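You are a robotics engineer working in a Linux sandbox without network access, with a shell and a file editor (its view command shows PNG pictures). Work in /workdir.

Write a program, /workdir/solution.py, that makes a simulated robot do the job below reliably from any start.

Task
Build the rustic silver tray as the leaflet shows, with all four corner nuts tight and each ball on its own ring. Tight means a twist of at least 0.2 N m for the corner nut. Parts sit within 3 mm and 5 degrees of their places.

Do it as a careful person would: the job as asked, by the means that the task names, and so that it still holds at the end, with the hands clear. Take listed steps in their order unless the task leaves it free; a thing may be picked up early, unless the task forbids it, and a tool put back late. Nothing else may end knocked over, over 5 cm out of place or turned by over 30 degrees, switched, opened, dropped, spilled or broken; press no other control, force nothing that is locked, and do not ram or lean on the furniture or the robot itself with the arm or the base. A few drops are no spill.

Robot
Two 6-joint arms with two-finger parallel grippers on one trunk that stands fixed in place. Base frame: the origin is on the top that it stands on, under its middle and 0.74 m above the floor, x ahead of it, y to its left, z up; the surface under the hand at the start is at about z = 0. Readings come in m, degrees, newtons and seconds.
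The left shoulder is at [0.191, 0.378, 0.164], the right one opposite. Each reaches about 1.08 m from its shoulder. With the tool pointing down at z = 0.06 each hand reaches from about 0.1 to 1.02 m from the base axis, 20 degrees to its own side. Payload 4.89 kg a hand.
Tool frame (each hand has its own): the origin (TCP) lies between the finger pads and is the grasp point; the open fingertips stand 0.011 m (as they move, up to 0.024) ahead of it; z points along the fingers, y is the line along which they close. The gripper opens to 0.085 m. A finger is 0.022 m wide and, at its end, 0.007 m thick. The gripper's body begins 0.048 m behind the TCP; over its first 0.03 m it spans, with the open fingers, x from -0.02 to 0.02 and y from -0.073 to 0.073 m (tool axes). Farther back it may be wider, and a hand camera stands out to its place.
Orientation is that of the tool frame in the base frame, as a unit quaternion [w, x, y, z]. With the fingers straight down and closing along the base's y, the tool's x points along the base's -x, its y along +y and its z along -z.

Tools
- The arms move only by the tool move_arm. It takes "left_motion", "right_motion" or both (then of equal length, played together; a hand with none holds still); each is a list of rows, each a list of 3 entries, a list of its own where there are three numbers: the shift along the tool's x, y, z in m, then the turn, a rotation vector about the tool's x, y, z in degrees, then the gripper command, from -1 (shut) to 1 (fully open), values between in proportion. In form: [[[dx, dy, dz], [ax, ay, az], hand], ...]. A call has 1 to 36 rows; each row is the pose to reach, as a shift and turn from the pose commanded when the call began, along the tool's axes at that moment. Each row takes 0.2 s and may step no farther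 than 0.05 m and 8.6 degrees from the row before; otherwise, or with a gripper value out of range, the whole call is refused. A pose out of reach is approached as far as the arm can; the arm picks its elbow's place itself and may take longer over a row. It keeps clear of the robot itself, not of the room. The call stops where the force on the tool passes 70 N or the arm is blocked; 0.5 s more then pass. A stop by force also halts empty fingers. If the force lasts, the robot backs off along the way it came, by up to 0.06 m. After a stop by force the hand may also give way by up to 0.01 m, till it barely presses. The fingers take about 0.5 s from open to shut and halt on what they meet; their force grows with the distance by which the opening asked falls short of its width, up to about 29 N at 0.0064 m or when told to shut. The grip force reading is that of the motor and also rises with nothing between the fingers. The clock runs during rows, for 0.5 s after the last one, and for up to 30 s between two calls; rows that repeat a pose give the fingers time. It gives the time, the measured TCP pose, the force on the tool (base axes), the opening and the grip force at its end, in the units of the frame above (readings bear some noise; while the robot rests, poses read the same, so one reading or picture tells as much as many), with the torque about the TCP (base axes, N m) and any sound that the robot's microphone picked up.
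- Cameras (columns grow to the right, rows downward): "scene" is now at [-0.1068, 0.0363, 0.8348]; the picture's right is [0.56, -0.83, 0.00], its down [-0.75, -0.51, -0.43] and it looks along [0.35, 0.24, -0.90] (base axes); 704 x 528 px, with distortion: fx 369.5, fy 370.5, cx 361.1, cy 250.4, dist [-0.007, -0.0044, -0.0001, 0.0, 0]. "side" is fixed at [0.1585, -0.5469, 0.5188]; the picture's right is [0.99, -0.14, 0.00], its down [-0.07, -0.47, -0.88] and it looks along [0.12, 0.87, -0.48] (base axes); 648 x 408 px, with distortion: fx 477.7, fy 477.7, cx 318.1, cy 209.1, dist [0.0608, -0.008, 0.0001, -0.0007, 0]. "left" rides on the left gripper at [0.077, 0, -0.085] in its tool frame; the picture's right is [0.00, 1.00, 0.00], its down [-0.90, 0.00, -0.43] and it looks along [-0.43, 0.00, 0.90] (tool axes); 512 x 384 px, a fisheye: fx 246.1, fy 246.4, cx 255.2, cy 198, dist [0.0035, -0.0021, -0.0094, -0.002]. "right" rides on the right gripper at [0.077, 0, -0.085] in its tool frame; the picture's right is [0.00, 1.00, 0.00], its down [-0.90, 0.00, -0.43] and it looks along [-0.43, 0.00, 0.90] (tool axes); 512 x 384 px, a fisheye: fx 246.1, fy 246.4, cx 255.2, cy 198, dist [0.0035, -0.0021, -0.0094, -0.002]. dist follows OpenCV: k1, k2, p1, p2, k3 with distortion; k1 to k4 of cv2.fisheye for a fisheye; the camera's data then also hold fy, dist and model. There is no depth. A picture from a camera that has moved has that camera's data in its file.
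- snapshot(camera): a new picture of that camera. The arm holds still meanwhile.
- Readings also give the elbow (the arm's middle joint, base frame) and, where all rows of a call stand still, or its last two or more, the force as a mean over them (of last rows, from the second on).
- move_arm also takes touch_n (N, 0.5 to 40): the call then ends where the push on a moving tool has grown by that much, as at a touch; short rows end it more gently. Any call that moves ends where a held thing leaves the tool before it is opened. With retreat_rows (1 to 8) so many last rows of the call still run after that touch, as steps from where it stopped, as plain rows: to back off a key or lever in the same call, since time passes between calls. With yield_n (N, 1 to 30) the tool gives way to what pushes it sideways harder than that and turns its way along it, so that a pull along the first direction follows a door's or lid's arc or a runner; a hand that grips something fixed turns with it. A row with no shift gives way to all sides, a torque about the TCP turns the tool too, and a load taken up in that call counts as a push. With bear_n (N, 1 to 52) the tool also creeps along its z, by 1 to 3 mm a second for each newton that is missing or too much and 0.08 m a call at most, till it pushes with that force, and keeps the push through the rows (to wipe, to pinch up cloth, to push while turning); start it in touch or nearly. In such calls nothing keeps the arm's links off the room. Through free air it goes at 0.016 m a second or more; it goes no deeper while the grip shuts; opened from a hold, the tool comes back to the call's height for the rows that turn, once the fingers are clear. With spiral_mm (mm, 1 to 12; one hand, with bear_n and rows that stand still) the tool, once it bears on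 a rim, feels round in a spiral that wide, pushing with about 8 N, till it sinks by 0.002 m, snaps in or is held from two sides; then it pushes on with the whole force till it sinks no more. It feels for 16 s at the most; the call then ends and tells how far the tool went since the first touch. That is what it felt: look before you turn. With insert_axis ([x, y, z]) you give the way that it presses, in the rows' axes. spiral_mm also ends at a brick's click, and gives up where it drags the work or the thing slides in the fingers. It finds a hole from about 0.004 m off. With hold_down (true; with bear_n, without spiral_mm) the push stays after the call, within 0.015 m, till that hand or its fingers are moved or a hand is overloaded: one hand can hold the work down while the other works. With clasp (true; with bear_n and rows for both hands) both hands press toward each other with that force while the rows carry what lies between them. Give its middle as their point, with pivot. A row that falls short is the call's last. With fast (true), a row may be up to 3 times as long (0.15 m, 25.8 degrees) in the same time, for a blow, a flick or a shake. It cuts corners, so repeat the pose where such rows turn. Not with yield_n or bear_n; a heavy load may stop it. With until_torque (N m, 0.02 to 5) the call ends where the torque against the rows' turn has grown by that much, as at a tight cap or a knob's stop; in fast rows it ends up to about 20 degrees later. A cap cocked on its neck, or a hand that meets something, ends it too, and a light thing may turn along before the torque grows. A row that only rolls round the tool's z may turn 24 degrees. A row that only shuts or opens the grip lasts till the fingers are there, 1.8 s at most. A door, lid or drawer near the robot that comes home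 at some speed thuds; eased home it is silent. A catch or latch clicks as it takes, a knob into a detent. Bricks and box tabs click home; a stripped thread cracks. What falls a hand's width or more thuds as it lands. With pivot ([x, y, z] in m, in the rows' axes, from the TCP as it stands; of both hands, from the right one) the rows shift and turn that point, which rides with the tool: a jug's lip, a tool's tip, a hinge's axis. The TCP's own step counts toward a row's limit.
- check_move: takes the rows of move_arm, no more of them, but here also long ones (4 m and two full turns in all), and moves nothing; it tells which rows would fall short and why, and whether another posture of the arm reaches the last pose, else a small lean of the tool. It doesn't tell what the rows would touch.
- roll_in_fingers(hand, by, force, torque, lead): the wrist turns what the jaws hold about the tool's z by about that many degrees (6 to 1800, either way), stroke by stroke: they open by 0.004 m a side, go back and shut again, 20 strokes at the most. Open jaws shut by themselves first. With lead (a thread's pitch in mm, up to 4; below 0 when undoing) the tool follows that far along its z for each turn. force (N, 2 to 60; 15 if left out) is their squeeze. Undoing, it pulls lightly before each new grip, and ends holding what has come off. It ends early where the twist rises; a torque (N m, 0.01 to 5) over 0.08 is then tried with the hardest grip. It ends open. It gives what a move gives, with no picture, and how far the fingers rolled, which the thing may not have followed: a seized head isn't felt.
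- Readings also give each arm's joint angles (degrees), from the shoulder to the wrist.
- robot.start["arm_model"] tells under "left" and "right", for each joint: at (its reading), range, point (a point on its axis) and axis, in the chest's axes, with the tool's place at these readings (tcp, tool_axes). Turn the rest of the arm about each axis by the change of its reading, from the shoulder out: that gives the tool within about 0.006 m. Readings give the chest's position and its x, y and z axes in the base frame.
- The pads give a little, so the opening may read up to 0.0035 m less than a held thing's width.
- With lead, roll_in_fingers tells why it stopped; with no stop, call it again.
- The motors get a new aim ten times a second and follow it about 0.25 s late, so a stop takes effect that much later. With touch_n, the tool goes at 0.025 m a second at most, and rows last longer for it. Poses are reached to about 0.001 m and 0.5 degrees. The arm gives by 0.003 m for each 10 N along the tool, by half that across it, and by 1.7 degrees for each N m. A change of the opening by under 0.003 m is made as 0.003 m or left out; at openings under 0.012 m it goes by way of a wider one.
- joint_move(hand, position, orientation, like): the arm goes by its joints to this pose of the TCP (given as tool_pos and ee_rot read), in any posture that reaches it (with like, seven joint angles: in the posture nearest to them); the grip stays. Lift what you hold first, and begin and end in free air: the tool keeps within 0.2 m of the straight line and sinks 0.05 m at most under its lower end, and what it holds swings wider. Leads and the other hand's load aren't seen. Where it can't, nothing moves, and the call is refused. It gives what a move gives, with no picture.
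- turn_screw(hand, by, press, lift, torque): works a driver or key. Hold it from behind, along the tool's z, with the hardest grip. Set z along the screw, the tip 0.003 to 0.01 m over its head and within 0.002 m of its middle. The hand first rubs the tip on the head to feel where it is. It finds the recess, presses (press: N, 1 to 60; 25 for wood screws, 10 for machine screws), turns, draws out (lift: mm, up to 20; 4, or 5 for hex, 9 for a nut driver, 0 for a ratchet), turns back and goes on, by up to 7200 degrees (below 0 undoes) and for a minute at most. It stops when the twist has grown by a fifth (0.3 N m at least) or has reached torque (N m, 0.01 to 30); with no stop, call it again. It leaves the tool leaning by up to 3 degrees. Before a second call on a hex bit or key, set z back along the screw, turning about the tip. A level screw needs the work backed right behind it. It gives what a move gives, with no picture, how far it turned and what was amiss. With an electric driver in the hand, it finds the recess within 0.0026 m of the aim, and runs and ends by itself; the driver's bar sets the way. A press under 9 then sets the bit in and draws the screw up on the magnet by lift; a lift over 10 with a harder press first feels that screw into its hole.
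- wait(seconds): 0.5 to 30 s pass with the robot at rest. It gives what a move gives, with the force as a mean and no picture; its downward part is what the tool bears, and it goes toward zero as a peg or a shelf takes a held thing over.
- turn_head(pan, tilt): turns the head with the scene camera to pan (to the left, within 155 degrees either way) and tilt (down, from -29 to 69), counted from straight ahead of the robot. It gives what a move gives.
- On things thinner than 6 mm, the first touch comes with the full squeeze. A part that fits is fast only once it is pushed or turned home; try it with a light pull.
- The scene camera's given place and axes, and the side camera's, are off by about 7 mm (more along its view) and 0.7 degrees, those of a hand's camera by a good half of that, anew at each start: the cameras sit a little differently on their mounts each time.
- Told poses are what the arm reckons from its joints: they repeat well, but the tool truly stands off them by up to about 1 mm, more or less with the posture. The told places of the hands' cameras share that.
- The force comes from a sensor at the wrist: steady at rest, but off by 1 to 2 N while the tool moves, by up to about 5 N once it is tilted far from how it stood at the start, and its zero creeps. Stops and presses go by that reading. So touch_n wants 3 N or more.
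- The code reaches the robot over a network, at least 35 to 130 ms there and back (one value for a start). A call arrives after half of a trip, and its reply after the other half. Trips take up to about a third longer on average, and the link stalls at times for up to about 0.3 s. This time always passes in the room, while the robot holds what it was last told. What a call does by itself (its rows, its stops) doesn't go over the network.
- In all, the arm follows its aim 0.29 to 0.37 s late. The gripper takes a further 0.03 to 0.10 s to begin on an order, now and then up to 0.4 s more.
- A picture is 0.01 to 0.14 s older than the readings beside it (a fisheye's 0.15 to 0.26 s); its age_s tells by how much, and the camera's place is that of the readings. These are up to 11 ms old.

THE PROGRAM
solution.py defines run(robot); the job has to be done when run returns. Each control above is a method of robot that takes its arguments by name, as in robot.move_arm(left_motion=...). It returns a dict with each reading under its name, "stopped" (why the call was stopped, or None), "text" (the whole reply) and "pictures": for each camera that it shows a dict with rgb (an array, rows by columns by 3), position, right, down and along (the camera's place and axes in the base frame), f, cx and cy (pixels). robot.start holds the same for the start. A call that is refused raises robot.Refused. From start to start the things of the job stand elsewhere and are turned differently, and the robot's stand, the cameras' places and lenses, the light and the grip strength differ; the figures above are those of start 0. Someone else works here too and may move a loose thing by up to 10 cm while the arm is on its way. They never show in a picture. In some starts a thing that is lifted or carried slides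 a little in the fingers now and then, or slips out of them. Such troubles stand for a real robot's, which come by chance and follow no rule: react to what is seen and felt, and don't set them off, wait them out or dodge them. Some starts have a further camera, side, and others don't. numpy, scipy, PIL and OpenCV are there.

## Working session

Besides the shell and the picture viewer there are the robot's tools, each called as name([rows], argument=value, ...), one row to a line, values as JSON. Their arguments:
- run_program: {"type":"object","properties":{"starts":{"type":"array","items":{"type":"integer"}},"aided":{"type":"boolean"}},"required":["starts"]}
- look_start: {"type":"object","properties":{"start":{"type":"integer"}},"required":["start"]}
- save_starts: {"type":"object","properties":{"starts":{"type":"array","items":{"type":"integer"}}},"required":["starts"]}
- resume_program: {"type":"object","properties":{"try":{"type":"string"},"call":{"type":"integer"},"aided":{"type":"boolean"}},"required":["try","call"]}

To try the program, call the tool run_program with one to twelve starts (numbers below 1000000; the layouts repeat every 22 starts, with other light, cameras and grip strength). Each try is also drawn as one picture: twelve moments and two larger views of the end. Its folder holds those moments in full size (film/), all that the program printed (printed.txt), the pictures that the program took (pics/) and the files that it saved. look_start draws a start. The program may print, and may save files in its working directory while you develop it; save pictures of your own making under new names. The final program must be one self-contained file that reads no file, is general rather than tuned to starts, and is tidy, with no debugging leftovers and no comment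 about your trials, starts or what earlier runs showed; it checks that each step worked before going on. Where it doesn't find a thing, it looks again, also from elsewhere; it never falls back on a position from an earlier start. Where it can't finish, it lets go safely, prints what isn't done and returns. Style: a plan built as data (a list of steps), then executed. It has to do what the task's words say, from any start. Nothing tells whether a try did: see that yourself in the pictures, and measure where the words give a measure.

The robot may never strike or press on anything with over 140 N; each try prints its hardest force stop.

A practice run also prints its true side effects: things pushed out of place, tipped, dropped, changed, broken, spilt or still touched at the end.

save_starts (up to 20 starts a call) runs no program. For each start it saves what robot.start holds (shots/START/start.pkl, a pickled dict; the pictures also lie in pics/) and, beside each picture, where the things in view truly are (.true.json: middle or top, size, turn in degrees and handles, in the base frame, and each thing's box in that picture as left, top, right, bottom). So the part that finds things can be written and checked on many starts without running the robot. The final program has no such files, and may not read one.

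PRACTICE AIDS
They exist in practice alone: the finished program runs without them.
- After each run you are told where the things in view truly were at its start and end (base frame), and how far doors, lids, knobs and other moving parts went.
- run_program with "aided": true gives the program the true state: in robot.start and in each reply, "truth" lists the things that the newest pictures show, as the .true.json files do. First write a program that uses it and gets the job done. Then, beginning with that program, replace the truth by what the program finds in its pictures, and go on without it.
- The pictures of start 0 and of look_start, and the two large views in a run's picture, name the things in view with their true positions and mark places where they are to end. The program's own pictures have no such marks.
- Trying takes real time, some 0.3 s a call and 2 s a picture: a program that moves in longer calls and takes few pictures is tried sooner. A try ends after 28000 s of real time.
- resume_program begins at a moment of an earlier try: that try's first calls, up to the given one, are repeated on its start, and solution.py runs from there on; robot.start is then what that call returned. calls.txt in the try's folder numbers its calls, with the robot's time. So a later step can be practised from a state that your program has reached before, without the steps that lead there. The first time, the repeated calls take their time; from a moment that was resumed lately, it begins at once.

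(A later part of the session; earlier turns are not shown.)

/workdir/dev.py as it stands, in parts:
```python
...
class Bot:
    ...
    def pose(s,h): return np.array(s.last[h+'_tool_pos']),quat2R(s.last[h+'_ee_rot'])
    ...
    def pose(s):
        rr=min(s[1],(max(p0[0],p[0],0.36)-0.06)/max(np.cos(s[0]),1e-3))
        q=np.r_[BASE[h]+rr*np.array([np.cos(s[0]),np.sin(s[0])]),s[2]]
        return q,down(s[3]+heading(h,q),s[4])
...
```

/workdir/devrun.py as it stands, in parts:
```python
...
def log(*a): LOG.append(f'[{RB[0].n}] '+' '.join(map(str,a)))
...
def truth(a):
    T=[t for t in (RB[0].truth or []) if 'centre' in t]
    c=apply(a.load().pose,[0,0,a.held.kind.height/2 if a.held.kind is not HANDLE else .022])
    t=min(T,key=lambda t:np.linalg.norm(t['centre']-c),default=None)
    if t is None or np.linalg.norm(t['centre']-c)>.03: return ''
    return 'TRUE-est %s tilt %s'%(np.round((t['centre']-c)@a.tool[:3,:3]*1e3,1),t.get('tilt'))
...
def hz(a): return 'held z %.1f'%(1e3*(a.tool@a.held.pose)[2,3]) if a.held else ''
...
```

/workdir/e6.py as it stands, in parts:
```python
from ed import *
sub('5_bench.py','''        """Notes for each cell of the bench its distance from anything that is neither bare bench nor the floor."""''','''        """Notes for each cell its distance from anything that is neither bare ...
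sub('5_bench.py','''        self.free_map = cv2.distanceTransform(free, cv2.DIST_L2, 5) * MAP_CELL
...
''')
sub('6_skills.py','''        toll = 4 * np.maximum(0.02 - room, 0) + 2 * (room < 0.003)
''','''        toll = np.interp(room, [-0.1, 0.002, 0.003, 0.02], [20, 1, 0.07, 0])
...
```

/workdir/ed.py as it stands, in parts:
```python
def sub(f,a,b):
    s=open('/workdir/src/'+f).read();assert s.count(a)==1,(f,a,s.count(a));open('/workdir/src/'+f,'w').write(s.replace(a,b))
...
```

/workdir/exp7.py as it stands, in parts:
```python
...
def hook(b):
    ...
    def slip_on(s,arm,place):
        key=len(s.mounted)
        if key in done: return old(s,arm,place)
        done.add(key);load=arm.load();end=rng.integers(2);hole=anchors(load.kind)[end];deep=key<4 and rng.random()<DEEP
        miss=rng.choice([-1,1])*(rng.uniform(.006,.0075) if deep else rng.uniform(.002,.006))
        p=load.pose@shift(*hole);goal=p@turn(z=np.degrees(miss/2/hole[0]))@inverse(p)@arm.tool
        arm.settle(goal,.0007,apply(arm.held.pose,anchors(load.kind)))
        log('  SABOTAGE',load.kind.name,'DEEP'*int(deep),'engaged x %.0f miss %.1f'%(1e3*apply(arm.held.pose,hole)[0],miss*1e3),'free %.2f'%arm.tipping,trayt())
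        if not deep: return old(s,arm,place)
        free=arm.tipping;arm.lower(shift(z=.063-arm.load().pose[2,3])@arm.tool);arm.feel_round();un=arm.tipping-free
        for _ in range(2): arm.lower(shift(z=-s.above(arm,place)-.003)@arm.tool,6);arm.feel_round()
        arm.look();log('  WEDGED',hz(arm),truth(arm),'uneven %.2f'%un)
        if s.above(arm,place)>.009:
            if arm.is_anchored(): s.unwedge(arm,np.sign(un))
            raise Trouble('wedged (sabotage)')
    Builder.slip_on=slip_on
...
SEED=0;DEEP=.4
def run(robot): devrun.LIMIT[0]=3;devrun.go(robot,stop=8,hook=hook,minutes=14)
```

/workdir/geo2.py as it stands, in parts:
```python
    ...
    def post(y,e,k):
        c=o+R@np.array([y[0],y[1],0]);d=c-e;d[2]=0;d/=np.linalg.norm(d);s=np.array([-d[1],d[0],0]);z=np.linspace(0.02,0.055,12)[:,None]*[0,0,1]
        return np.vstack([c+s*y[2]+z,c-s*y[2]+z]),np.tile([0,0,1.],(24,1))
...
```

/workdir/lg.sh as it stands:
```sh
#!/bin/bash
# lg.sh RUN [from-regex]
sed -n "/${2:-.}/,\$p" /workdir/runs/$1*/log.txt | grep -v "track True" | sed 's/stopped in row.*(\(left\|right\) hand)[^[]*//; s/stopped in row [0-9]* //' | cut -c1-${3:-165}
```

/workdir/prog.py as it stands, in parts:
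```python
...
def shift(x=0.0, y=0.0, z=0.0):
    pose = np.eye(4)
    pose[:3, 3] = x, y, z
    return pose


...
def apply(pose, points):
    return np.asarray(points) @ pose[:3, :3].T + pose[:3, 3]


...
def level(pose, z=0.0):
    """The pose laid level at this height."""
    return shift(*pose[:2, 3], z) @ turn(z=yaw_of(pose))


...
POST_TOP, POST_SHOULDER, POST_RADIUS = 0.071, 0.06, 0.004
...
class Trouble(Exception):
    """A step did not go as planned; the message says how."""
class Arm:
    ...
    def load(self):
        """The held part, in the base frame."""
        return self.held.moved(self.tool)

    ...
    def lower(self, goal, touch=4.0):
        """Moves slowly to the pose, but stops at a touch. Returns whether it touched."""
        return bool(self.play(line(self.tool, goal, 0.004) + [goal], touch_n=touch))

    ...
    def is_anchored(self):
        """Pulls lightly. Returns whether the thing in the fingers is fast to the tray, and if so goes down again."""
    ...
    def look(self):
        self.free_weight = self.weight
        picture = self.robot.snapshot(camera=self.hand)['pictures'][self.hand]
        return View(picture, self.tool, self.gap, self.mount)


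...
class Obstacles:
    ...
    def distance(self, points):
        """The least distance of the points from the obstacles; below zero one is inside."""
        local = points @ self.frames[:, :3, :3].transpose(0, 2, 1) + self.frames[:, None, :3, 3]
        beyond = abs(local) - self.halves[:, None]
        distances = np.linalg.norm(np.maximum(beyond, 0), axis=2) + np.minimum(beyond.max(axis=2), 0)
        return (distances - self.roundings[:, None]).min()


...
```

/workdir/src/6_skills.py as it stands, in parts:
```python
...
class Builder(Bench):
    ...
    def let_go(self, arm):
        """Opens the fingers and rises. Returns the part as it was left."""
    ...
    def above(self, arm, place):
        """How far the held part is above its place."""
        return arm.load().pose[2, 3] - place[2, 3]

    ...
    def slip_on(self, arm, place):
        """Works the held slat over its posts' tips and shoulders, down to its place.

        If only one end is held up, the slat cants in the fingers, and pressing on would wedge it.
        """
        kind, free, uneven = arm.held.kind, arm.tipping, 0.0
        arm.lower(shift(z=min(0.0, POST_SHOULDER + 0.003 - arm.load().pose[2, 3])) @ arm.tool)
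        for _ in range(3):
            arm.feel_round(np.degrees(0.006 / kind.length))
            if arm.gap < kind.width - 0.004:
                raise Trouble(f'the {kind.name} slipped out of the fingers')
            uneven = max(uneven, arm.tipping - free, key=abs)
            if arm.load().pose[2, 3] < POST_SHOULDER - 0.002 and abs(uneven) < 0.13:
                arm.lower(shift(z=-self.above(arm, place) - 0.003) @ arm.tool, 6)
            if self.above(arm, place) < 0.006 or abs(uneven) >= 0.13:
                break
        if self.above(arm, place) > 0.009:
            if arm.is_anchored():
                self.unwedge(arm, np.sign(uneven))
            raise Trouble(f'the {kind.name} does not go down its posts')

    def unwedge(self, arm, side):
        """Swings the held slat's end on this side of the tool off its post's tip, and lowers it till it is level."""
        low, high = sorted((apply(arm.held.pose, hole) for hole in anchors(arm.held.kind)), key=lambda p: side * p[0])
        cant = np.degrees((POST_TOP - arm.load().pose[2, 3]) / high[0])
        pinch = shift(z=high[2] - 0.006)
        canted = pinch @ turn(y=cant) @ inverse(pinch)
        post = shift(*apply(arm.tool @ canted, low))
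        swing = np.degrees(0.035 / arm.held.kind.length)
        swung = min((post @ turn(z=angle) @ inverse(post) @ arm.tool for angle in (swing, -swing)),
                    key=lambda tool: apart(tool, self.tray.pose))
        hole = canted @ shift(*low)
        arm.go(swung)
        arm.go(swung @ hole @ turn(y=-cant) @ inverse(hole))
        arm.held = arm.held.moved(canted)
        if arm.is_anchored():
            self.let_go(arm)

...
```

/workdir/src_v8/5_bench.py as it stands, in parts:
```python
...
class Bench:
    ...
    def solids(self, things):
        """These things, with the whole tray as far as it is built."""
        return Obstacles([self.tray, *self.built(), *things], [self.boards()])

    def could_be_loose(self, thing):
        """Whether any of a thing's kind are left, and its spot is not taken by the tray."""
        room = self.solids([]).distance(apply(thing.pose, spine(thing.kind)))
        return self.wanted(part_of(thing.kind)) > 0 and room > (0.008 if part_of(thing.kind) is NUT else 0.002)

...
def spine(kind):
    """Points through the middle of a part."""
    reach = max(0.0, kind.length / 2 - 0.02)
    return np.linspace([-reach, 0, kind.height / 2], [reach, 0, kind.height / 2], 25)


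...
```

```bash
cd /workdir
./lg.sh 071_start98 "^.134" 200 | sed -n '3,22p'; cat src/4_grips.py | sed -n 1,100p
```

```text
[140]   sighted False z 14.2 t1.1 0.41
[147]   regain False
[147] choose long slat right cost 1.07 (367.2,25.4,8.6 y0.10 t0.1) tool (337.2,25.4,34.3 y0.10 t0.1) -> (293.7,-256.8,37.7 y-35.71 t0.0)
[151]   examine True (367.6,26.2,8.5 y0.11 t1.0) 0.96
[164]   note long slat(367.6,118.2,8.8 y-0.02 t2.2)0.93 long slat(365.7,85.4,8.6 y0.73 t2.6)0.93 short slat(352.5,164.0,8.5 y0.13 t0.1)0.91
[164]   looked round long slat [368.  26.] missing True TILTED short slat(267,243,10 y0.0 t28)
[164] ## layer 1: long slat 2: the fingers missed the long slat
[170]   sighted False z 14.2 t1.1 0.42
[177]   regain False
[177] choose long slat right cost 9.01 (367.6,118.2,8.8 y-0.02 t2.2) tool (266.7,117.6,34.2 y-0.02 t1.1) RELAY long slat (420.8,300.0,25.7 y-180.00 t0.0)
[181]   examine True (367.4,118.0,8.9 y0.05 t0.2) 0.95
[184]   touch (266.7,118.0,37.5 y0.11 t0.2) dz 2.8
[188]   held [-100.38    0.21   29.77    0.     -0.      0.05] 0.00 gap 0.0221 TRUE-est [-0.8 -0.3  1. ] tilt 0
[188]   carry 0.3
[191]   touch (420.1,300.7,30.7 y-180.00 t0.3) dz 6.9
[193] choose long slat right cost 1.24 (319.6,300.4,1.3 y-0.05 t0.3) tool (289.7,300.5,27.2 y-0.05 t0.3) -> (293.5,-256.6,37.7 y-35.73 t0.0)
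[197]   examine True (318.5,300.7,0.5 y-0.02 t0.8) 0.96
[202]   held [-30.72   0.46  25.61   0.    -0.     0.06] 0.94 gap 0.0221 TRUE-est [-0.4 -0.5  0.2] tilt 0
[202]   carry 0.3
[204]   held [-30.72   0.46  25.61  -0.    -0.     0.06] 0.94 gap 0.0221 TRUE-est [-0.9 -0.2  4.5] tilt 4


# ---------------------------------------------------------------- choosing a grip

def blocks(thing):
    """Rounded boxes (pose, half sizes, rounding) that cover a thing."""
    kind = thing.kind
    if kind.upright:
        return blocks(Thing(kind.upright, thing.pose @ stance(kind)))
    middle = thing.pose @ shift(z=kind.height / 2)
    if is_round(kind):
        return [(middle, [0, 0, 0], kind.width / 2)]
    found = [(middle, [kind.length / 2, kind.width / 2, kind.height / 2], 0.0)]
    if kind is HANDLE:
        found.append((thing.pose @ shift(z=BAR_HEIGHT - 0.012), [BAR_HALF, 0, 0.012], BAR_RADIUS))
    if kind.shape in ('floor', 'tray'):
        found = [(thing.pose @ shift(*post), [0, 0, POST_TOP - POST_RADIUS], POST_RADIUS) for post in POSTS]
    return found


class Obstacles:
    def __init__(self, things, extra=()):
        poses, halves, roundings = zip(*[block for thing in things for block in blocks(thing)], *extra)
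        self.frames, self.halves, self.roundings = inverse(poses), np.array(halves), np.array(roundings)

    def distance(self, points):
        """The least distance of the points from the obstacles; below zero one is inside."""
        local = points @ self.frames[:, :3, :3].transpose(0, 2, 1) + self.frames[:, None, :3, 3]
        beyond = abs(local) - self.halves[:, None]
        distances = np.linalg.norm(np.maximum(beyond, 0), axis=2) + np.minimum(beyond.max(axis=2), 0)
        return (distances - self.roundings[:, None]).min()


@functools.lru_cache
def hand_points(gap):
    """Points all over the gripper, its camera and the wrist, in the tool frame."""
    solids = gripper_boxes(gap) + [box([0.06, -0.02, -0.11], [0.095, 0.02, -0.07]),
                                   box([-0.035, -0.035, -0.28], [0.035, 0.035, -0.12])]
    return np.vstack([points for solid in solids
                      for points in (solid, (solid[:4] + solid[4:]) / 2, (solid[::2] + solid[1::2]) / 2)])


def is_lopsided(kind):
    return kind.upright in (NUT, HANDLE) and not is_round(kind)


def grips(kind, ends_too=False):
    """Ways to hold a part: (cost, the tool's pose in the part's frame). Just to move it, its ends will do too."""
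    offsets = {0.28: [0.045, 0.03, 0.06, 0.0], 0.18: [0.0, -0.015, 0.015]}.get(kind.length, [0.0])
    ends = [share * kind.length for share in (0.23, -0.23, 0.36, -0.36) if ends_too and kind.length > 0.1]
    if kind.shape == 'ball' or kind.upright is NUT:
        middle, lowest = kind.height / 2, kind.height / 2 - (0.008 if kind.upright else 0.012)
    elif kind.upright:
        middle, lowest = kind.height - 0.007, kind.height - 0.013
    else:
        middle, lowest = 0.007, 0.003 if kind is NUT else 0.001
    facings = (0, 180) if is_lopsided(kind) else (0,)
    for offset, facing, lean in itertools.product(offsets + ends, facings, (0, 12, -12, 24, -24, 34)):
        depth = (middle - lowest - 0.011 * abs(np.sin(np.radians(lean)))) / np.cos(np.radians(lean))
        pinch = shift(offset, 0, middle) @ turn(z=facing) @ turn(x=180) @ turn(y=lean)
        grip = pinch @ shift(z=depth - finger_reach(kind.width))
        yield 0.08 * abs(lean) + 15 * abs(offset - offsets[0]) + 1.5 * (offset in ends), grip


def spins(kind):
    """The turns about its upright axis under which a part looks the same."""
    step = 15 if is_round(kind) else 360 if is_lopsided(kind) else 180
    return [turn(z=angle) for angle in range(0, 360, step)]


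def landings(kind, spot):
    """The poses in which a part can be let go at a spot; a toppled one falls upright the last bit by itself.

    A cap nut that has rolled far over is turned back in stages, by way of the other poses in which it rests.
    """
    angles = [angle for angle in {NUT: [28, 90, 121, 180], HANDLE: [28]}.get(kind.upright, [45]) if angle <= kind.tip]
    return [spot @ spin @ tipped(part_of(kind), angle) @ inverse(stance(kind))
            for angle in angles or [0] for spin in spins(part_of(kind))]


def awkwardness(kind, goal, tool):
    """The cost of leaving a part on the bench in the goal's pose, with the tool in its pose."""
    tip = np.degrees(np.arccos(np.clip((goal @ stance(kind))[2, 2], -1, 1)))
    drop = off_the_bench(tool, opening_to_leave(kind), 0.0)[2, 3] - tool[2, 3]
    return 0.1 * tilt_of(tool) + 0.2 * max(0.0, tip - 45) + (np.inf if drop > 0.012 else 0.0)


def off_the_bench(tool, gap, top):
    """The tool's pose, lifted if need be so that the fingers clear a top of this height."""
    return shift(z=max(0.0, top + 0.001 - apply(tool, hand_points(gap))[:, 2].min())) @ tool


def strain(arm, tool, gap, obstacles):
    """The cost of coming straight down to a pose with the fingers this wide; infinite if it can't be done."""
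    leeway = min(arm.leeway(tool), arm.leeway(shift(z=max(0.03, 0.115 - tool[2, 3])) @ tool))
    room = obstacles.distance(apply(tool, hand_points(gap))) if leeway > 0 else -1.0
    if room < -0.002:
        return np.inf
    mishaps = sum(apart(tool, other) < 0.09 and abs(wrap(yaw_of(tool) - yaw_of(other))) < 45 for other in arm.mishaps)
    return 400 * max(0.0, 0.007 - room) + 10 * max(0.0, 0.03 - room) + 100 * max(0.0, 0.012 - leeway) + 1.5 * mishaps
```

```bash
cd /workdir && python3 - <<'E'
from ed import *
sub('5_bench.py','''        """Whether any of a thing's kind are left, and its spot is not taken by the tray."""
        room = self.solids([]).distance(apply(thing.pose, spine(thing.kind)))''','''        """Whether any of a thing's kind are left, and its spot is not taken by the tray; an end may be on a post."""
        room = self.solids([]).distance(apply(thing.pose, spine(thing.kind)[1:-1]))''')
sub('6_skills.py','''        if arm.is_anchored():
            self.let_go(arm)

''','''        if arm.is_anchored():
            self.fallen = self.let_go(arm)

''')
s=open('exp7.py').read()
s=s.replace("arm.look();log('  WEDGED',hz(arm),truth(arm),'uneven %.2f'%un)","w=arm.free_weight;arm.look();arm.free_weight=w;log('  WEDGED',hz(arm),truth(arm),'uneven %.2f'%un)")
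s=s.replace("            raise Trouble('wedged (sabotage)')","            if arm.held and arm.load().pose[2,3]<.058 and rng.random()<.6:\n                arm.lower(shift(z=-.02)@arm.tool);s.fallen=s.let_go(arm);log('  SABOTAGE left on one post')\n            raise Trouble('wedged (sabotage)')")
s=s.replace("rng.uniform(.002,.006)","rng.uniform(.0015,.0045)").replace("minutes=14","minutes=16").replace("key<4 and ","key<6 and ").replace("stop=8","stop=10")
open('exp7.py','w').write(s)
E
python3 build.py
```

```text
(no output)
```

run_program(starts=[97,98,17,2], aided=true)

```text
start 97: the program ran to its end; ended at 1133 s after 535 calls; force stops 0; side effects: none; picture: runs/072_start97/film.png
truly, at the start (base frame, m): plank floor middle [0.306, 0.329, 0.035], turned -83.0 degrees; long slat middle [0.318, 0.53, 0.014], turned 0.0 degrees; long slat middle [0.318, 0.576, 0.014], turned 0.0 degrees; long slat middle [0.318, 0.622, 0.014], turned 0.0 degrees; long slat middle [0.318, 0.668, 0.014], turned 0.0 degrees; short slat middle [0.303, 0.714, 0.014], turned 0.0 degrees; short slat middle [0.303, 0.76, 0.014], turned 0.0 degrees; tray handle middle [0.303, 0.132, 0.03], turned 0.0 degrees; tray handle middle [0.303, 0.082, 0.03], turned 0.0 degrees; ball ring middle [0.226, -0.029, 0.016], turned -90.0 degrees; white plastered ball middle [0.208, -0.093, 0.033], turned -90.0 degrees; ball ring middle [0.299, -0.029, 0.016], turned -90.0 degrees; large silver ball middle [0.281, -0.093, 0.039], turned -90.0 degrees; ball ring middle [0.372, -0.029, 0.016], turned -90.0 degrees; small silver ball middle [0.354, -0.093, 0.029], turned -90.0 degrees; ball ring middle [0.445, -0.029, 0.016], turned -90.0 degrees
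truly, at the end (base frame, m): plank floor middle [0.397, 0.363, 0.035], turned -91.0 degrees; long slat middle [0.472, 0.362, 0.018], turned 89.0 degrees; long slat middle [0.322, 0.364, 0.018], turned -91.0 degrees; long slat middle [0.322, 0.365, 0.042], turned 89.0 degrees; long slat middle [0.472, 0.362, 0.042], turned -91.0 degrees; short slat middle [0.4, 0.488, 0.03], turned 179.0 degrees; short slat middle [0.395, 0.238, 0.03], turned 179.0 degrees; tray handle middle [0.399, 0.488, 0.07], turned 179.0 degrees; tray handle middle [0.395, 0.239, 0.07], turned 179.0 degrees; ball ring middle [0.226, -0.029, 0.016], turned -90.0 degrees; white plastered ball middle [0.208, -0.093, 0.033], turned -90.0 degrees; ball ring middle [0.299, -0.029, 0.016], turned -90.0 degrees; large silver ball middle [0.281, -0.093, 0.039], turned -90.0 degrees; ball ring middle [0.372, -0.029, 0.016], turned -90.0 degrees; small silver ball middle [0.354, -0.093, 0.029], turned -90.0 degrees; ball ring middle [0.445, -0.029, 0.016], turned -90.0 degrees
100 layer 1: long slat 2: the long slat does not go down its posts
156 layer 2: short slat 1: the fingers missed the short slat
325 layer 3: long slat 1: the long slat does not go down its posts
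386 layer 3: long slat 2: the long slat does not go down its posts
440 layer 4: handle 1: the handle does not go down its posts
499 layer 4: handle 2: the handle does not go down its posts
real 743

start 98: the program ran to its end; ended at 1475 s after 602 calls; force stops 0; side effects: none; picture: runs/072_start98/film.png
truly, at the start (base frame, m): plank floor middle [0.293, -0.224, 0.035], turned -17.0 degrees; long slat middle [0.368, -0.02, 0.014], turned 0.0 degrees; long slat middle [0.368, 0.026, 0.014], turned 0.0 degrees; long slat middle [0.368, 0.072, 0.014], turned 0.0 degrees; long slat middle [0.368, 0.118, 0.014], turned 0.0 degrees; short slat middle [0.353, 0.164, 0.014], turned 0.0 degrees; short slat middle [0.267, 0.243, 0.01], turned 0.0 degrees; tray handle middle [0.353, -0.418, 0.03], turned 0.0 degrees; tray handle middle [0.353, -0.468, 0.03], turned 0.0 degrees; ball ring middle [0.276, -0.579, 0.016], turned -90.0 degrees; white plastered ball middle [0.229, -0.661, 0.031], turned 56.0 degrees; ball ring middle [0.349, -0.579, 0.016], turned -90.0 degrees; large silver ball middle [0.331, -0.643, 0.039], turned -90.0 degrees; ball ring middle [0.422, -0.579, 0.016], turned -90.0 degrees; small silver ball middle [0.404, -0.643, 0.029], turned -90.0 degrees; ball ring middle [0.495, -0.579, 0.016], turned -90.0 degrees
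truly, at the end (base frame, m): plank floor middle [0.349, -0.22, 0.035], turned -45.0 degrees; long slat middle [0.402, -0.167, 0.018], turned 135.0 degrees; long slat middle [0.296, -0.273, 0.042], turned -45.0 degrees; long slat middle [0.296, -0.273, 0.018], turned -45.0 degrees; long slat middle [0.402, -0.167, 0.042], turned 135.0 degrees; short slat middle [0.261, -0.131, 0.03], turned 45.0 degrees; short slat middle [0.437, -0.309, 0.03], turned 45.0 degrees; tray handle middle [0.437, -0.308, 0.07], turned -135.0 degrees; tray handle middle [0.261, -0.132, 0.07], turned -135.0 degrees; ball ring middle [0.276, -0.579, 0.016], turned -90.0 degrees; white plastered ball middle [0.229, -0.661, 0.031], turned 56.0 degrees; ball ring middle [0.349, -0.579, 0.016], turned -90.0 degrees; large silver ball middle [0.331, -0.643, 0.039], turned -90.0 degrees; ball ring middle [0.422, -0.579, 0.016], turned -90.0 degrees; small silver ball middle [0.404, -0.643, 0.029], turned -90.0 degrees; ball ring middle [0.495, -0.579, 0.016], turned -90.0 degrees
59 layer 1: long slat 1: the right arm did not get to [ 0.34 -0.02  0.09]
102 layer 1: long slat 1: the long slat does not go down its posts
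191 layer 1: long slat 2: the right arm did not get to [ 0.27 -0.26  0.13]
245 layer 2: short slat 1: the right arm did not get to [ 0.44 -0.31  0.13
334 layer 3: long slat 1: the long slat does not go down its posts
362 layer 3: long slat 1: the long slat does not go down its posts
471 layer 3: long slat 2: the long slat does not go down its posts
565 layer 4: handle 2: the handle does not go down its posts
real 939

start 17: the program ran to its end; ended at 1166 s after 506 calls; force stops 0; side effects: none; picture: runs/072_start17/film.png
truly, at the start (base frame, m): plank floor middle [0.312, 0.328, 0.035], turned -92.0 degrees; long slat middle [0.318, 0.53, 0.014], turned 0.0 degrees; long slat middle [0.318, 0.576, 0.014], turned 0.0 degrees; long slat middle [0.318, 0.622, 0.014], turned 0.0 degrees; long slat middle [0.318, 0.668, 0.014], turned 0.0 degrees; short slat middle [0.303, 0.714, 0.014], turned 0.0 degrees; short slat middle [0.356, 0.801, 0.012], turned 150.0 degrees; tray handle middle [0.303, 0.132, 0.03], turned 0.0 degrees; tray handle middle [0.303, 0.082, 0.03], turned 0.0 degrees; ball ring middle [0.226, -0.029, 0.016], turned -90.0 degrees; white plastered ball middle [0.208, -0.093, 0.033], turned -90.0 degrees; ball ring middle [0.299, -0.029, 0.016], turned -90.0 degrees; large silver ball middle [0.281, -0.093, 0.039], turned -90.0 degrees; ball ring middle [0.372, -0.029, 0.016], turned -90.0 degrees; small silver ball middle [0.354, -0.093, 0.029], turned -90.0 degrees; ball ring middle [0.434, -0.006, 0.016], turned 165.0 degrees
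truly, at the end (base frame, m): plank floor middle [0.365, 0.341, 0.035], turned -92.0 degrees; long slat middle [0.44, 0.339, 0.018], turned -92.0 degrees; long slat middle [0.29, 0.344, 0.042], turned 88.0 degrees; long slat middle [0.29, 0.343, 0.018], turned 88.0 degrees; long slat middle [0.439, 0.339, 0.042], turned -92.0 degrees; short slat middle [0.369, 0.466, 0.03], turned 178.0 degrees; short slat middle [0.361, 0.216, 0.03], turned -1.0 degrees; tray handle middle [0.368, 0.466, 0.07], turned 178.0 degrees; tray handle middle [0.361, 0.216, 0.07], turned -1.0 degrees; ball ring middle [0.226, -0.029, 0.016], turned -90.0 degrees; white plastered ball middle [0.208, -0.093, 0.033], turned -90.0 degrees; ball ring middle [0.299, -0.029, 0.016], turned -90.0 degrees; large silver ball middle [0.281, -0.093, 0.039], turned -90.0 degrees; ball ring middle [0.372, -0.029, 0.016], turned -90.0 degrees; small silver ball middle [0.354, -0.093, 0.029], turned -90.0 degrees; ball ring middle [0.434, -0.006, 0.016], turned 165.0 degrees
269 layer 2: short slat 1: the right arm did not get to [ 0.32 -0.22  0.09
real 775

start 2: the program ran to its end; ended at 915 s after 447 calls; force stops 0; side effects: none; picture: runs/072_start2/film.png
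truly, at the start (base frame, m): plank floor middle [0.272, -0.201, 0.035], turned 15.0 degrees; long slat middle [0.368, -0.02, 0.014], turned 0.0 degrees; long slat middle [0.368, 0.026, 0.014], turned 0.0 degrees; long slat middle [0.368, 0.072, 0.014], turned 0.0 degrees; long slat middle [0.368, 0.118, 0.014], turned 0.0 degrees; short slat middle [0.353, 0.164, 0.014], turned 0.0 degrees; short slat middle [0.353, 0.21, 0.014], turned 0.0 degrees; tray handle middle [0.353, -0.418, 0.03], turned 0.0 degrees; tray handle middle [0.353, -0.468, 0.03], turned 0.0 degrees; ball ring middle [0.276, -0.579, 0.016], turned -90.0 degrees; white plastered ball middle [0.258, -0.643, 0.033], turned -90.0 degrees; ball ring middle [0.349, -0.579, 0.016], turned -90.0 degrees; large silver ball middle [0.331, -0.643, 0.039], turned -90.0 degrees; ball ring middle [0.422, -0.579, 0.016], turned -90.0 degrees; small silver ball middle [0.404, -0.643, 0.029], turned -90.0 degrees; ball ring middle [0.495, -0.579, 0.016], turned -90.0 degrees
truly, at the end (base frame, m): plank floor middle [0.379, -0.216, 0.035], turned -33.0 degrees; long slat middle [0.42, -0.153, 0.018], turned 147.0 degrees; long slat middle [0.42, -0.153, 0.042], turned 147.0 degrees; long slat middle [0.339, -0.279, 0.042], turned -33.0 degrees; long slat middle [0.339, -0.279, 0.018], turned 147.0 degrees; short slat middle [0.485, -0.282, 0.03], turned -123.0 degrees; short slat middle [0.274, -0.148, 0.03], turned -122.0 degrees; tray handle middle [0.275, -0.148, 0.07], turned -122.0 degrees; tray handle middle [0.484, -0.283, 0.07], turned -122.0 degrees; ball ring middle [0.276, -0.579, 0.016], turned -90.0 degrees; white plastered ball middle [0.258, -0.643, 0.033], turned -90.0 degrees; ball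 ring middle [0.349, -0.579, 0.016], turned -90.0 degrees; large silver ball middle [0.331, -0.643, 0.039], turned -90.0 degrees; ball ring middle [0.422, -0.579, 0.016], turned -90.0 degrees; small silver ball middle [0.404, -0.643, 0.029], turned -90.0 degrees; ball ring middle [0.495, -0.579, 0.016], turned -90.0 degrees
194 layer 2: short slat 1: the short slat does not go down its posts
223 layer 2: short slat 1: the fingers missed the short slat
334 layer 3: long slat 1: the long slat does not go down its posts
real 596
```

```bash
cd /workdir; cp -r src src_v9; for d in runs/072*; do echo == $d; grep "SABOTAGE\|WEDGED\|anchored\|tipping\|does not go\|## done: layer" $d/log.txt | sed 's/^\[[0-9]*\] *//; s/ grip.*//; s/ free [-0-9.]* \[(.*//; s/TRUE-est \[[^]]*\]//; s/\[(.*//; s/## done.*/OK\n/; s/##.*/FAIL/; s/SABOTAGE //; s/held z //; s/tipping //; s/ free [-0-9.]*//;s/engaged //' | tr '\n' '|' | sed 's/||/\n/g'; done; ./lg.sh 072_start98 "^.334" 150 | sed -n '1,24p' | grep -v "note\|carry"
```

```text
== runs/072_start17
long slat DEEP x 94 miss -6.7|-0.16|-0.18|-0.04|WEDGED 43.6  tilt 10 uneven -0.13|anchored True|anchored False|UNWEDGED 36.7  tilt 0 |left on one post|anchored False|0.00|OK
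long slat DEEP x 78 miss 7.2|-0.22|-0.27|-0.21|WEDGED 42.4  tilt 10 uneven -0.20|anchored True|anchored False|UNWEDGED 37.7  tilt 0 |left on one post|anchored False|-0.05|OK
short slat DEEP x 75 miss -7.2|-0.10|-0.07|-0.02|WEDGED 56.2  tilt 10 uneven -0.13|anchored True|anchored False|UNWEDGED 51.0  tilt 1 |-0.01|0.00|OK
short slat  x -76 miss 3.2|-0.01|OK
long slat DEEP x -157 miss -6.1|0.06|0.01|-0.10|WEDGED 56.8  tilt 8 uneven 0.11|anchored True|anchored False|UNWEDGED 44.3  tilt 0 |-0.02|OK
long slat  x -156 miss 4.4|0.15|OK
handle  x -76 miss -3.4|-0.12|-0.18|OK
handle  x -75 miss 2.3|0.03|0.12|OK
== runs/072_start2
long slat DEEP x -170 miss -6.4|0.28|0.30|0.26|WEDGED 60.2  tilt 7 uneven 0.30|anchored False|0.10|OK
long slat DEEP x -155 miss -6.0|0.36|0.33|0.44|WEDGED 62.1  tilt 5 uneven 0.41|anchored False|0.04|OK
short slat  x 76 miss 4.2|-0.27|anchored False|FAIL|-0.04|OK
short slat DEEP x -60 miss -7.1|0.23|0.21|0.09|WEDGED 58.5  tilt 8 uneven 0.24|anchored False|0.13|OK
long slat  x -155 miss 4.2|0.23|anchored False|FAIL|0.04|OK
long slat  x -156 miss 2.8|0.15|OK
handle  x 75 miss 3.7|-0.07|OK
handle  x 74 miss 4.3|-0.07|0.18|OK
== runs/072_start97
long slat  x 95 miss 4.0|0.00|OK
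long slat  x 94 miss -3.1|-0.22|anchored False|FAIL|-0.00|OK
short slat DEEP x 69 miss -6.8|0.10|0.13|0.11|WEDGED 61.4  tilt 9 uneven 0.05|anchored True|anchored True|UNWEDGED  LET GO |anchored False|-0.05|OK
short slat DEEP x -76 miss 6.4|0.29|0.06|0.07|WEDGED 57.8  tilt 10 uneven 0.26|anchored True|anchored False|UNWEDGED 53.8  tilt 1 |-0.05|OK
long slat  x 94 miss -3.8|-0.14|anchored False|FAIL|-0.06|OK
long slat  x 95 miss -4.1|-0.14|anchored False|FAIL|-0.07|OK
handle  x 75 miss 3.5|-0.18|-0.25|anchored False|FAIL|-0.07|OK
handle  x -76 miss -4.1|0.31|anchored False|FAIL|-0.24|OK
== runs/072_start98
long slat  x 96 miss -3.6|-0.02|0.20|0.04|anchored True|anchored False|UNWEDGED 19.8  tilt 1 |FAIL|-0.06|OK
long slat DEEP x -155 miss 7.2|0.18|0.06|0.07|WEDGED 55.3  tilt 9 uneven 0.16|anchored True|anchored False|UNWEDGED 40.4  tilt 1 |0.02|OK
short slat  x 59 miss -2.9|0.28|0.34|OK
short slat  x -75 miss 1.9|0.06|OK
long slat  x 95 miss 4.4|-0.23|anchored False|FAIL|-0.21|anchored False|FAIL|0.05|OK
long slat  x 95 miss -3.5|-0.15|anchored False|FAIL|0.01|OK
handle  x 75 miss -3.9|-0.14|0.12|OK
handle  x 59 miss -4.2|-0.18|anchored False|FAIL|0.23|OK
[334]   anchored False free 0.2 grip 28.3 F[ 0.2  0.1 -1.3] M[-0.01  0.02 -0.08] gap 0.0221
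[334] ## layer 3: long slat 1: the long slat does not go down its posts
[337]   LIFTED TRUE-est [ 0.5  0.  -0.4] tilt 3 [([347.0, -225.0, 35.0], -44.0, 0)]
[339]   touch (398.6,26.6,34.8 y-179.66 t0.5) dz 6.5
[345]   sighted False z 31.1 t1.1 0.36
[345]   regain False
[345] choose long slat right cost 1.48 (368.4,26.1,8.7 y0.29 t0.5) tool (338.2,26.0,34.2 y0.29 t0.5) -> (376.8,-149.7,61.7 y-43.60 t0.0)
[349]   examine True (368.0,26.4,8.6 y0.35 t0.3) 0.96
[355]   held [-29.82  -0.08  25.03  -0.    -0.     0.17] 0.96 gap 0.0221 TRUE-est [-0.2  0.5  0.7] tilt 0
[357]   held [-29.82  -0.08  25.03  -0.    -0.     0.17] 0.96 gap 0.0221 TRUE-est [ 0.  -0.2  4.7] tilt 4
[359]   held [-29.82  -0.08  25.03   0.    -0.     0.17] 0.96 gap 0.0221 TRUE-est [-0.4  0.6  5.4] tilt 4
[359]   misfit 0.56 line_up 0.96 [ 0.53  0.03 40.41  0.04 -0.11  0.06]
[361]   bear held z 47.1 grip 27.5 F[0.1 0.2 1.6] M[-0.11 -0.18 -0.01] gap 0.0221
[361]   tipping -0.21
[362]   anchored False free 0.2 grip 28.0 F[ 0.7 -0.3 -0.6] M[ 0.04  0.13 -0.05] gap 0.0221
[362] ## layer 3: long slat 1: the long slat does not go down its posts
[365]   LIFTED TRUE-est [-0.5  0.   5.4] tilt 3 [([348.0, -225.0, 35.0], -43.0, 0)]
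[367]   touch (337.6,26.7,36.0 y0.23 t0.3) dz 8.5
[373]   sighted False z 30.8 t0.1 0.35
[373]   regain False
[373] choose long slat left cost 1.99 (367.6,26.7,11.1 y-179.94 t0.3) tool (337.4,26.7,36.7 y0.06 t0.3) -> (376.9,-149.3,61.7 y-43.30 t0.0)
```

```bash
cd /workdir && python3 - <<'E'
from ed import *
sub('6_skills.py','''            uneven = max(uneven, arm.tipping - free, key=abs)
            if arm.load().pose[2, 3] < POST_SHOULDER - 0.002 and abs(uneven) < 0.13:
                arm.lower(shift(z=-self.above(arm, place) - 0.003) @ arm.tool, 6)
            if self.above(arm, place) < 0.006 or abs(uneven) >= 0.13:
                break
''','''            height, uneven = arm.load().pose[2, 3], max(uneven, arm.tipping - free, key=abs)
            if abs(uneven) > 0.13 and height > max(POST_SHOULDER - 0.008, place[2, 3] + 0.009):
                break
            if height < POST_SHOULDER - 0.002:
                arm.lower(shift(z=-self.above(arm, place) - 0.003) @ arm.tool, 6)
            if self.above(arm, place) < 0.006:
                break
''')
sub('6_skills.py','''        If only one end is held up, the slat cants in the fingers, and pressing on would wedge it.''','''        If one end stays up on a tip, the slat cants in the fingers, and pressing on would wedge it on the other post.''')
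sub('6_skills.py','''        """Swings the held slat's end on this side of the tool off its post's tip, and lowers it till it is level."""''','''        """Swings the held slat's end on this side of the tool off its post's tip, and lowers it till it is level.

        A slat that still won't come free is let go, since the tray would come along with it.
        """''')
E
python3 build.py 1 && cp solution.py final_e.py && awk 'length>120' solution.py | wc -l && python3 -c "import solution" && sed -n '/def slip_on/,/def nest/p' solution.py
```

```text
0
    def slip_on(self, arm, place):
        """Works the held slat over its posts' tips and shoulders, down to its place.

        If one end stays up on a tip, the slat cants in the fingers, and pressing on would wedge it on the other post.
        """
        kind, free, uneven = arm.held.kind, arm.tipping, 0.0
        arm.lower(shift(z=min(0.0, POST_SHOULDER + 0.003 - arm.load().pose[2, 3])) @ arm.tool)
        for _ in range(3):
            arm.feel_round(np.degrees(0.006 / kind.length))
            if arm.gap < kind.width - 0.004:
                raise Trouble(f'the {kind.name} slipped out of the fingers')
            height, uneven = arm.load().pose[2, 3], max(uneven, arm.tipping - free, key=abs)
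            if abs(uneven) > 0.13 and height > max(POST_SHOULDER - 0.008, place[2, 3] + 0.009):
                break
            if height < POST_SHOULDER - 0.002:
                arm.lower(shift(z=-self.above(arm, place) - 0.003) @ arm.tool, 6)
            if self.above(arm, place) < 0.006:
                break
        if self.above(arm, place) > 0.009:
            if arm.is_anchored():
                self.unwedge(arm, np.sign(uneven))
            raise Trouble(f'the {kind.name} does not go down its posts')

    def unwedge(self, arm, side):
        """Swings the held slat's end on this side of the tool off its post's tip, and lowers it till it is level.

        A slat that still won't come free is let go, since the tray would come along with it.
        """
        low, high = sorted((apply(arm.held.pose, hole) for hole in anchors(arm.held.kind)), key=lambda p: side * p[0])
        cant = np.degrees((POST_TOP - arm.load().pose[2, 3]) / high[0])
        pinch = shift(z=high[2] - 0.006)
        canted = pinch @ turn(y=cant) @ inverse(pinch)
        post = shift(*apply(arm.tool @ canted, low))
        swing = np.degrees(0.035 / arm.held.kind.length)
        swung = min((post @ turn(z=angle) @ inverse(post) @ arm.tool for angle in (swing, -swing)),
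                    key=lambda tool: apart(tool, self.tray.pose))
        hole = canted @ shift(*low)
        arm.go(swung)
        arm.go(swung @ hole @ turn(y=-cant) @ inverse(hole))
        arm.held = arm.held.moved(canted)
        if arm.is_anchored():
            self.fallen = self.let_go(arm)

    def nest(self, arm, place):
```

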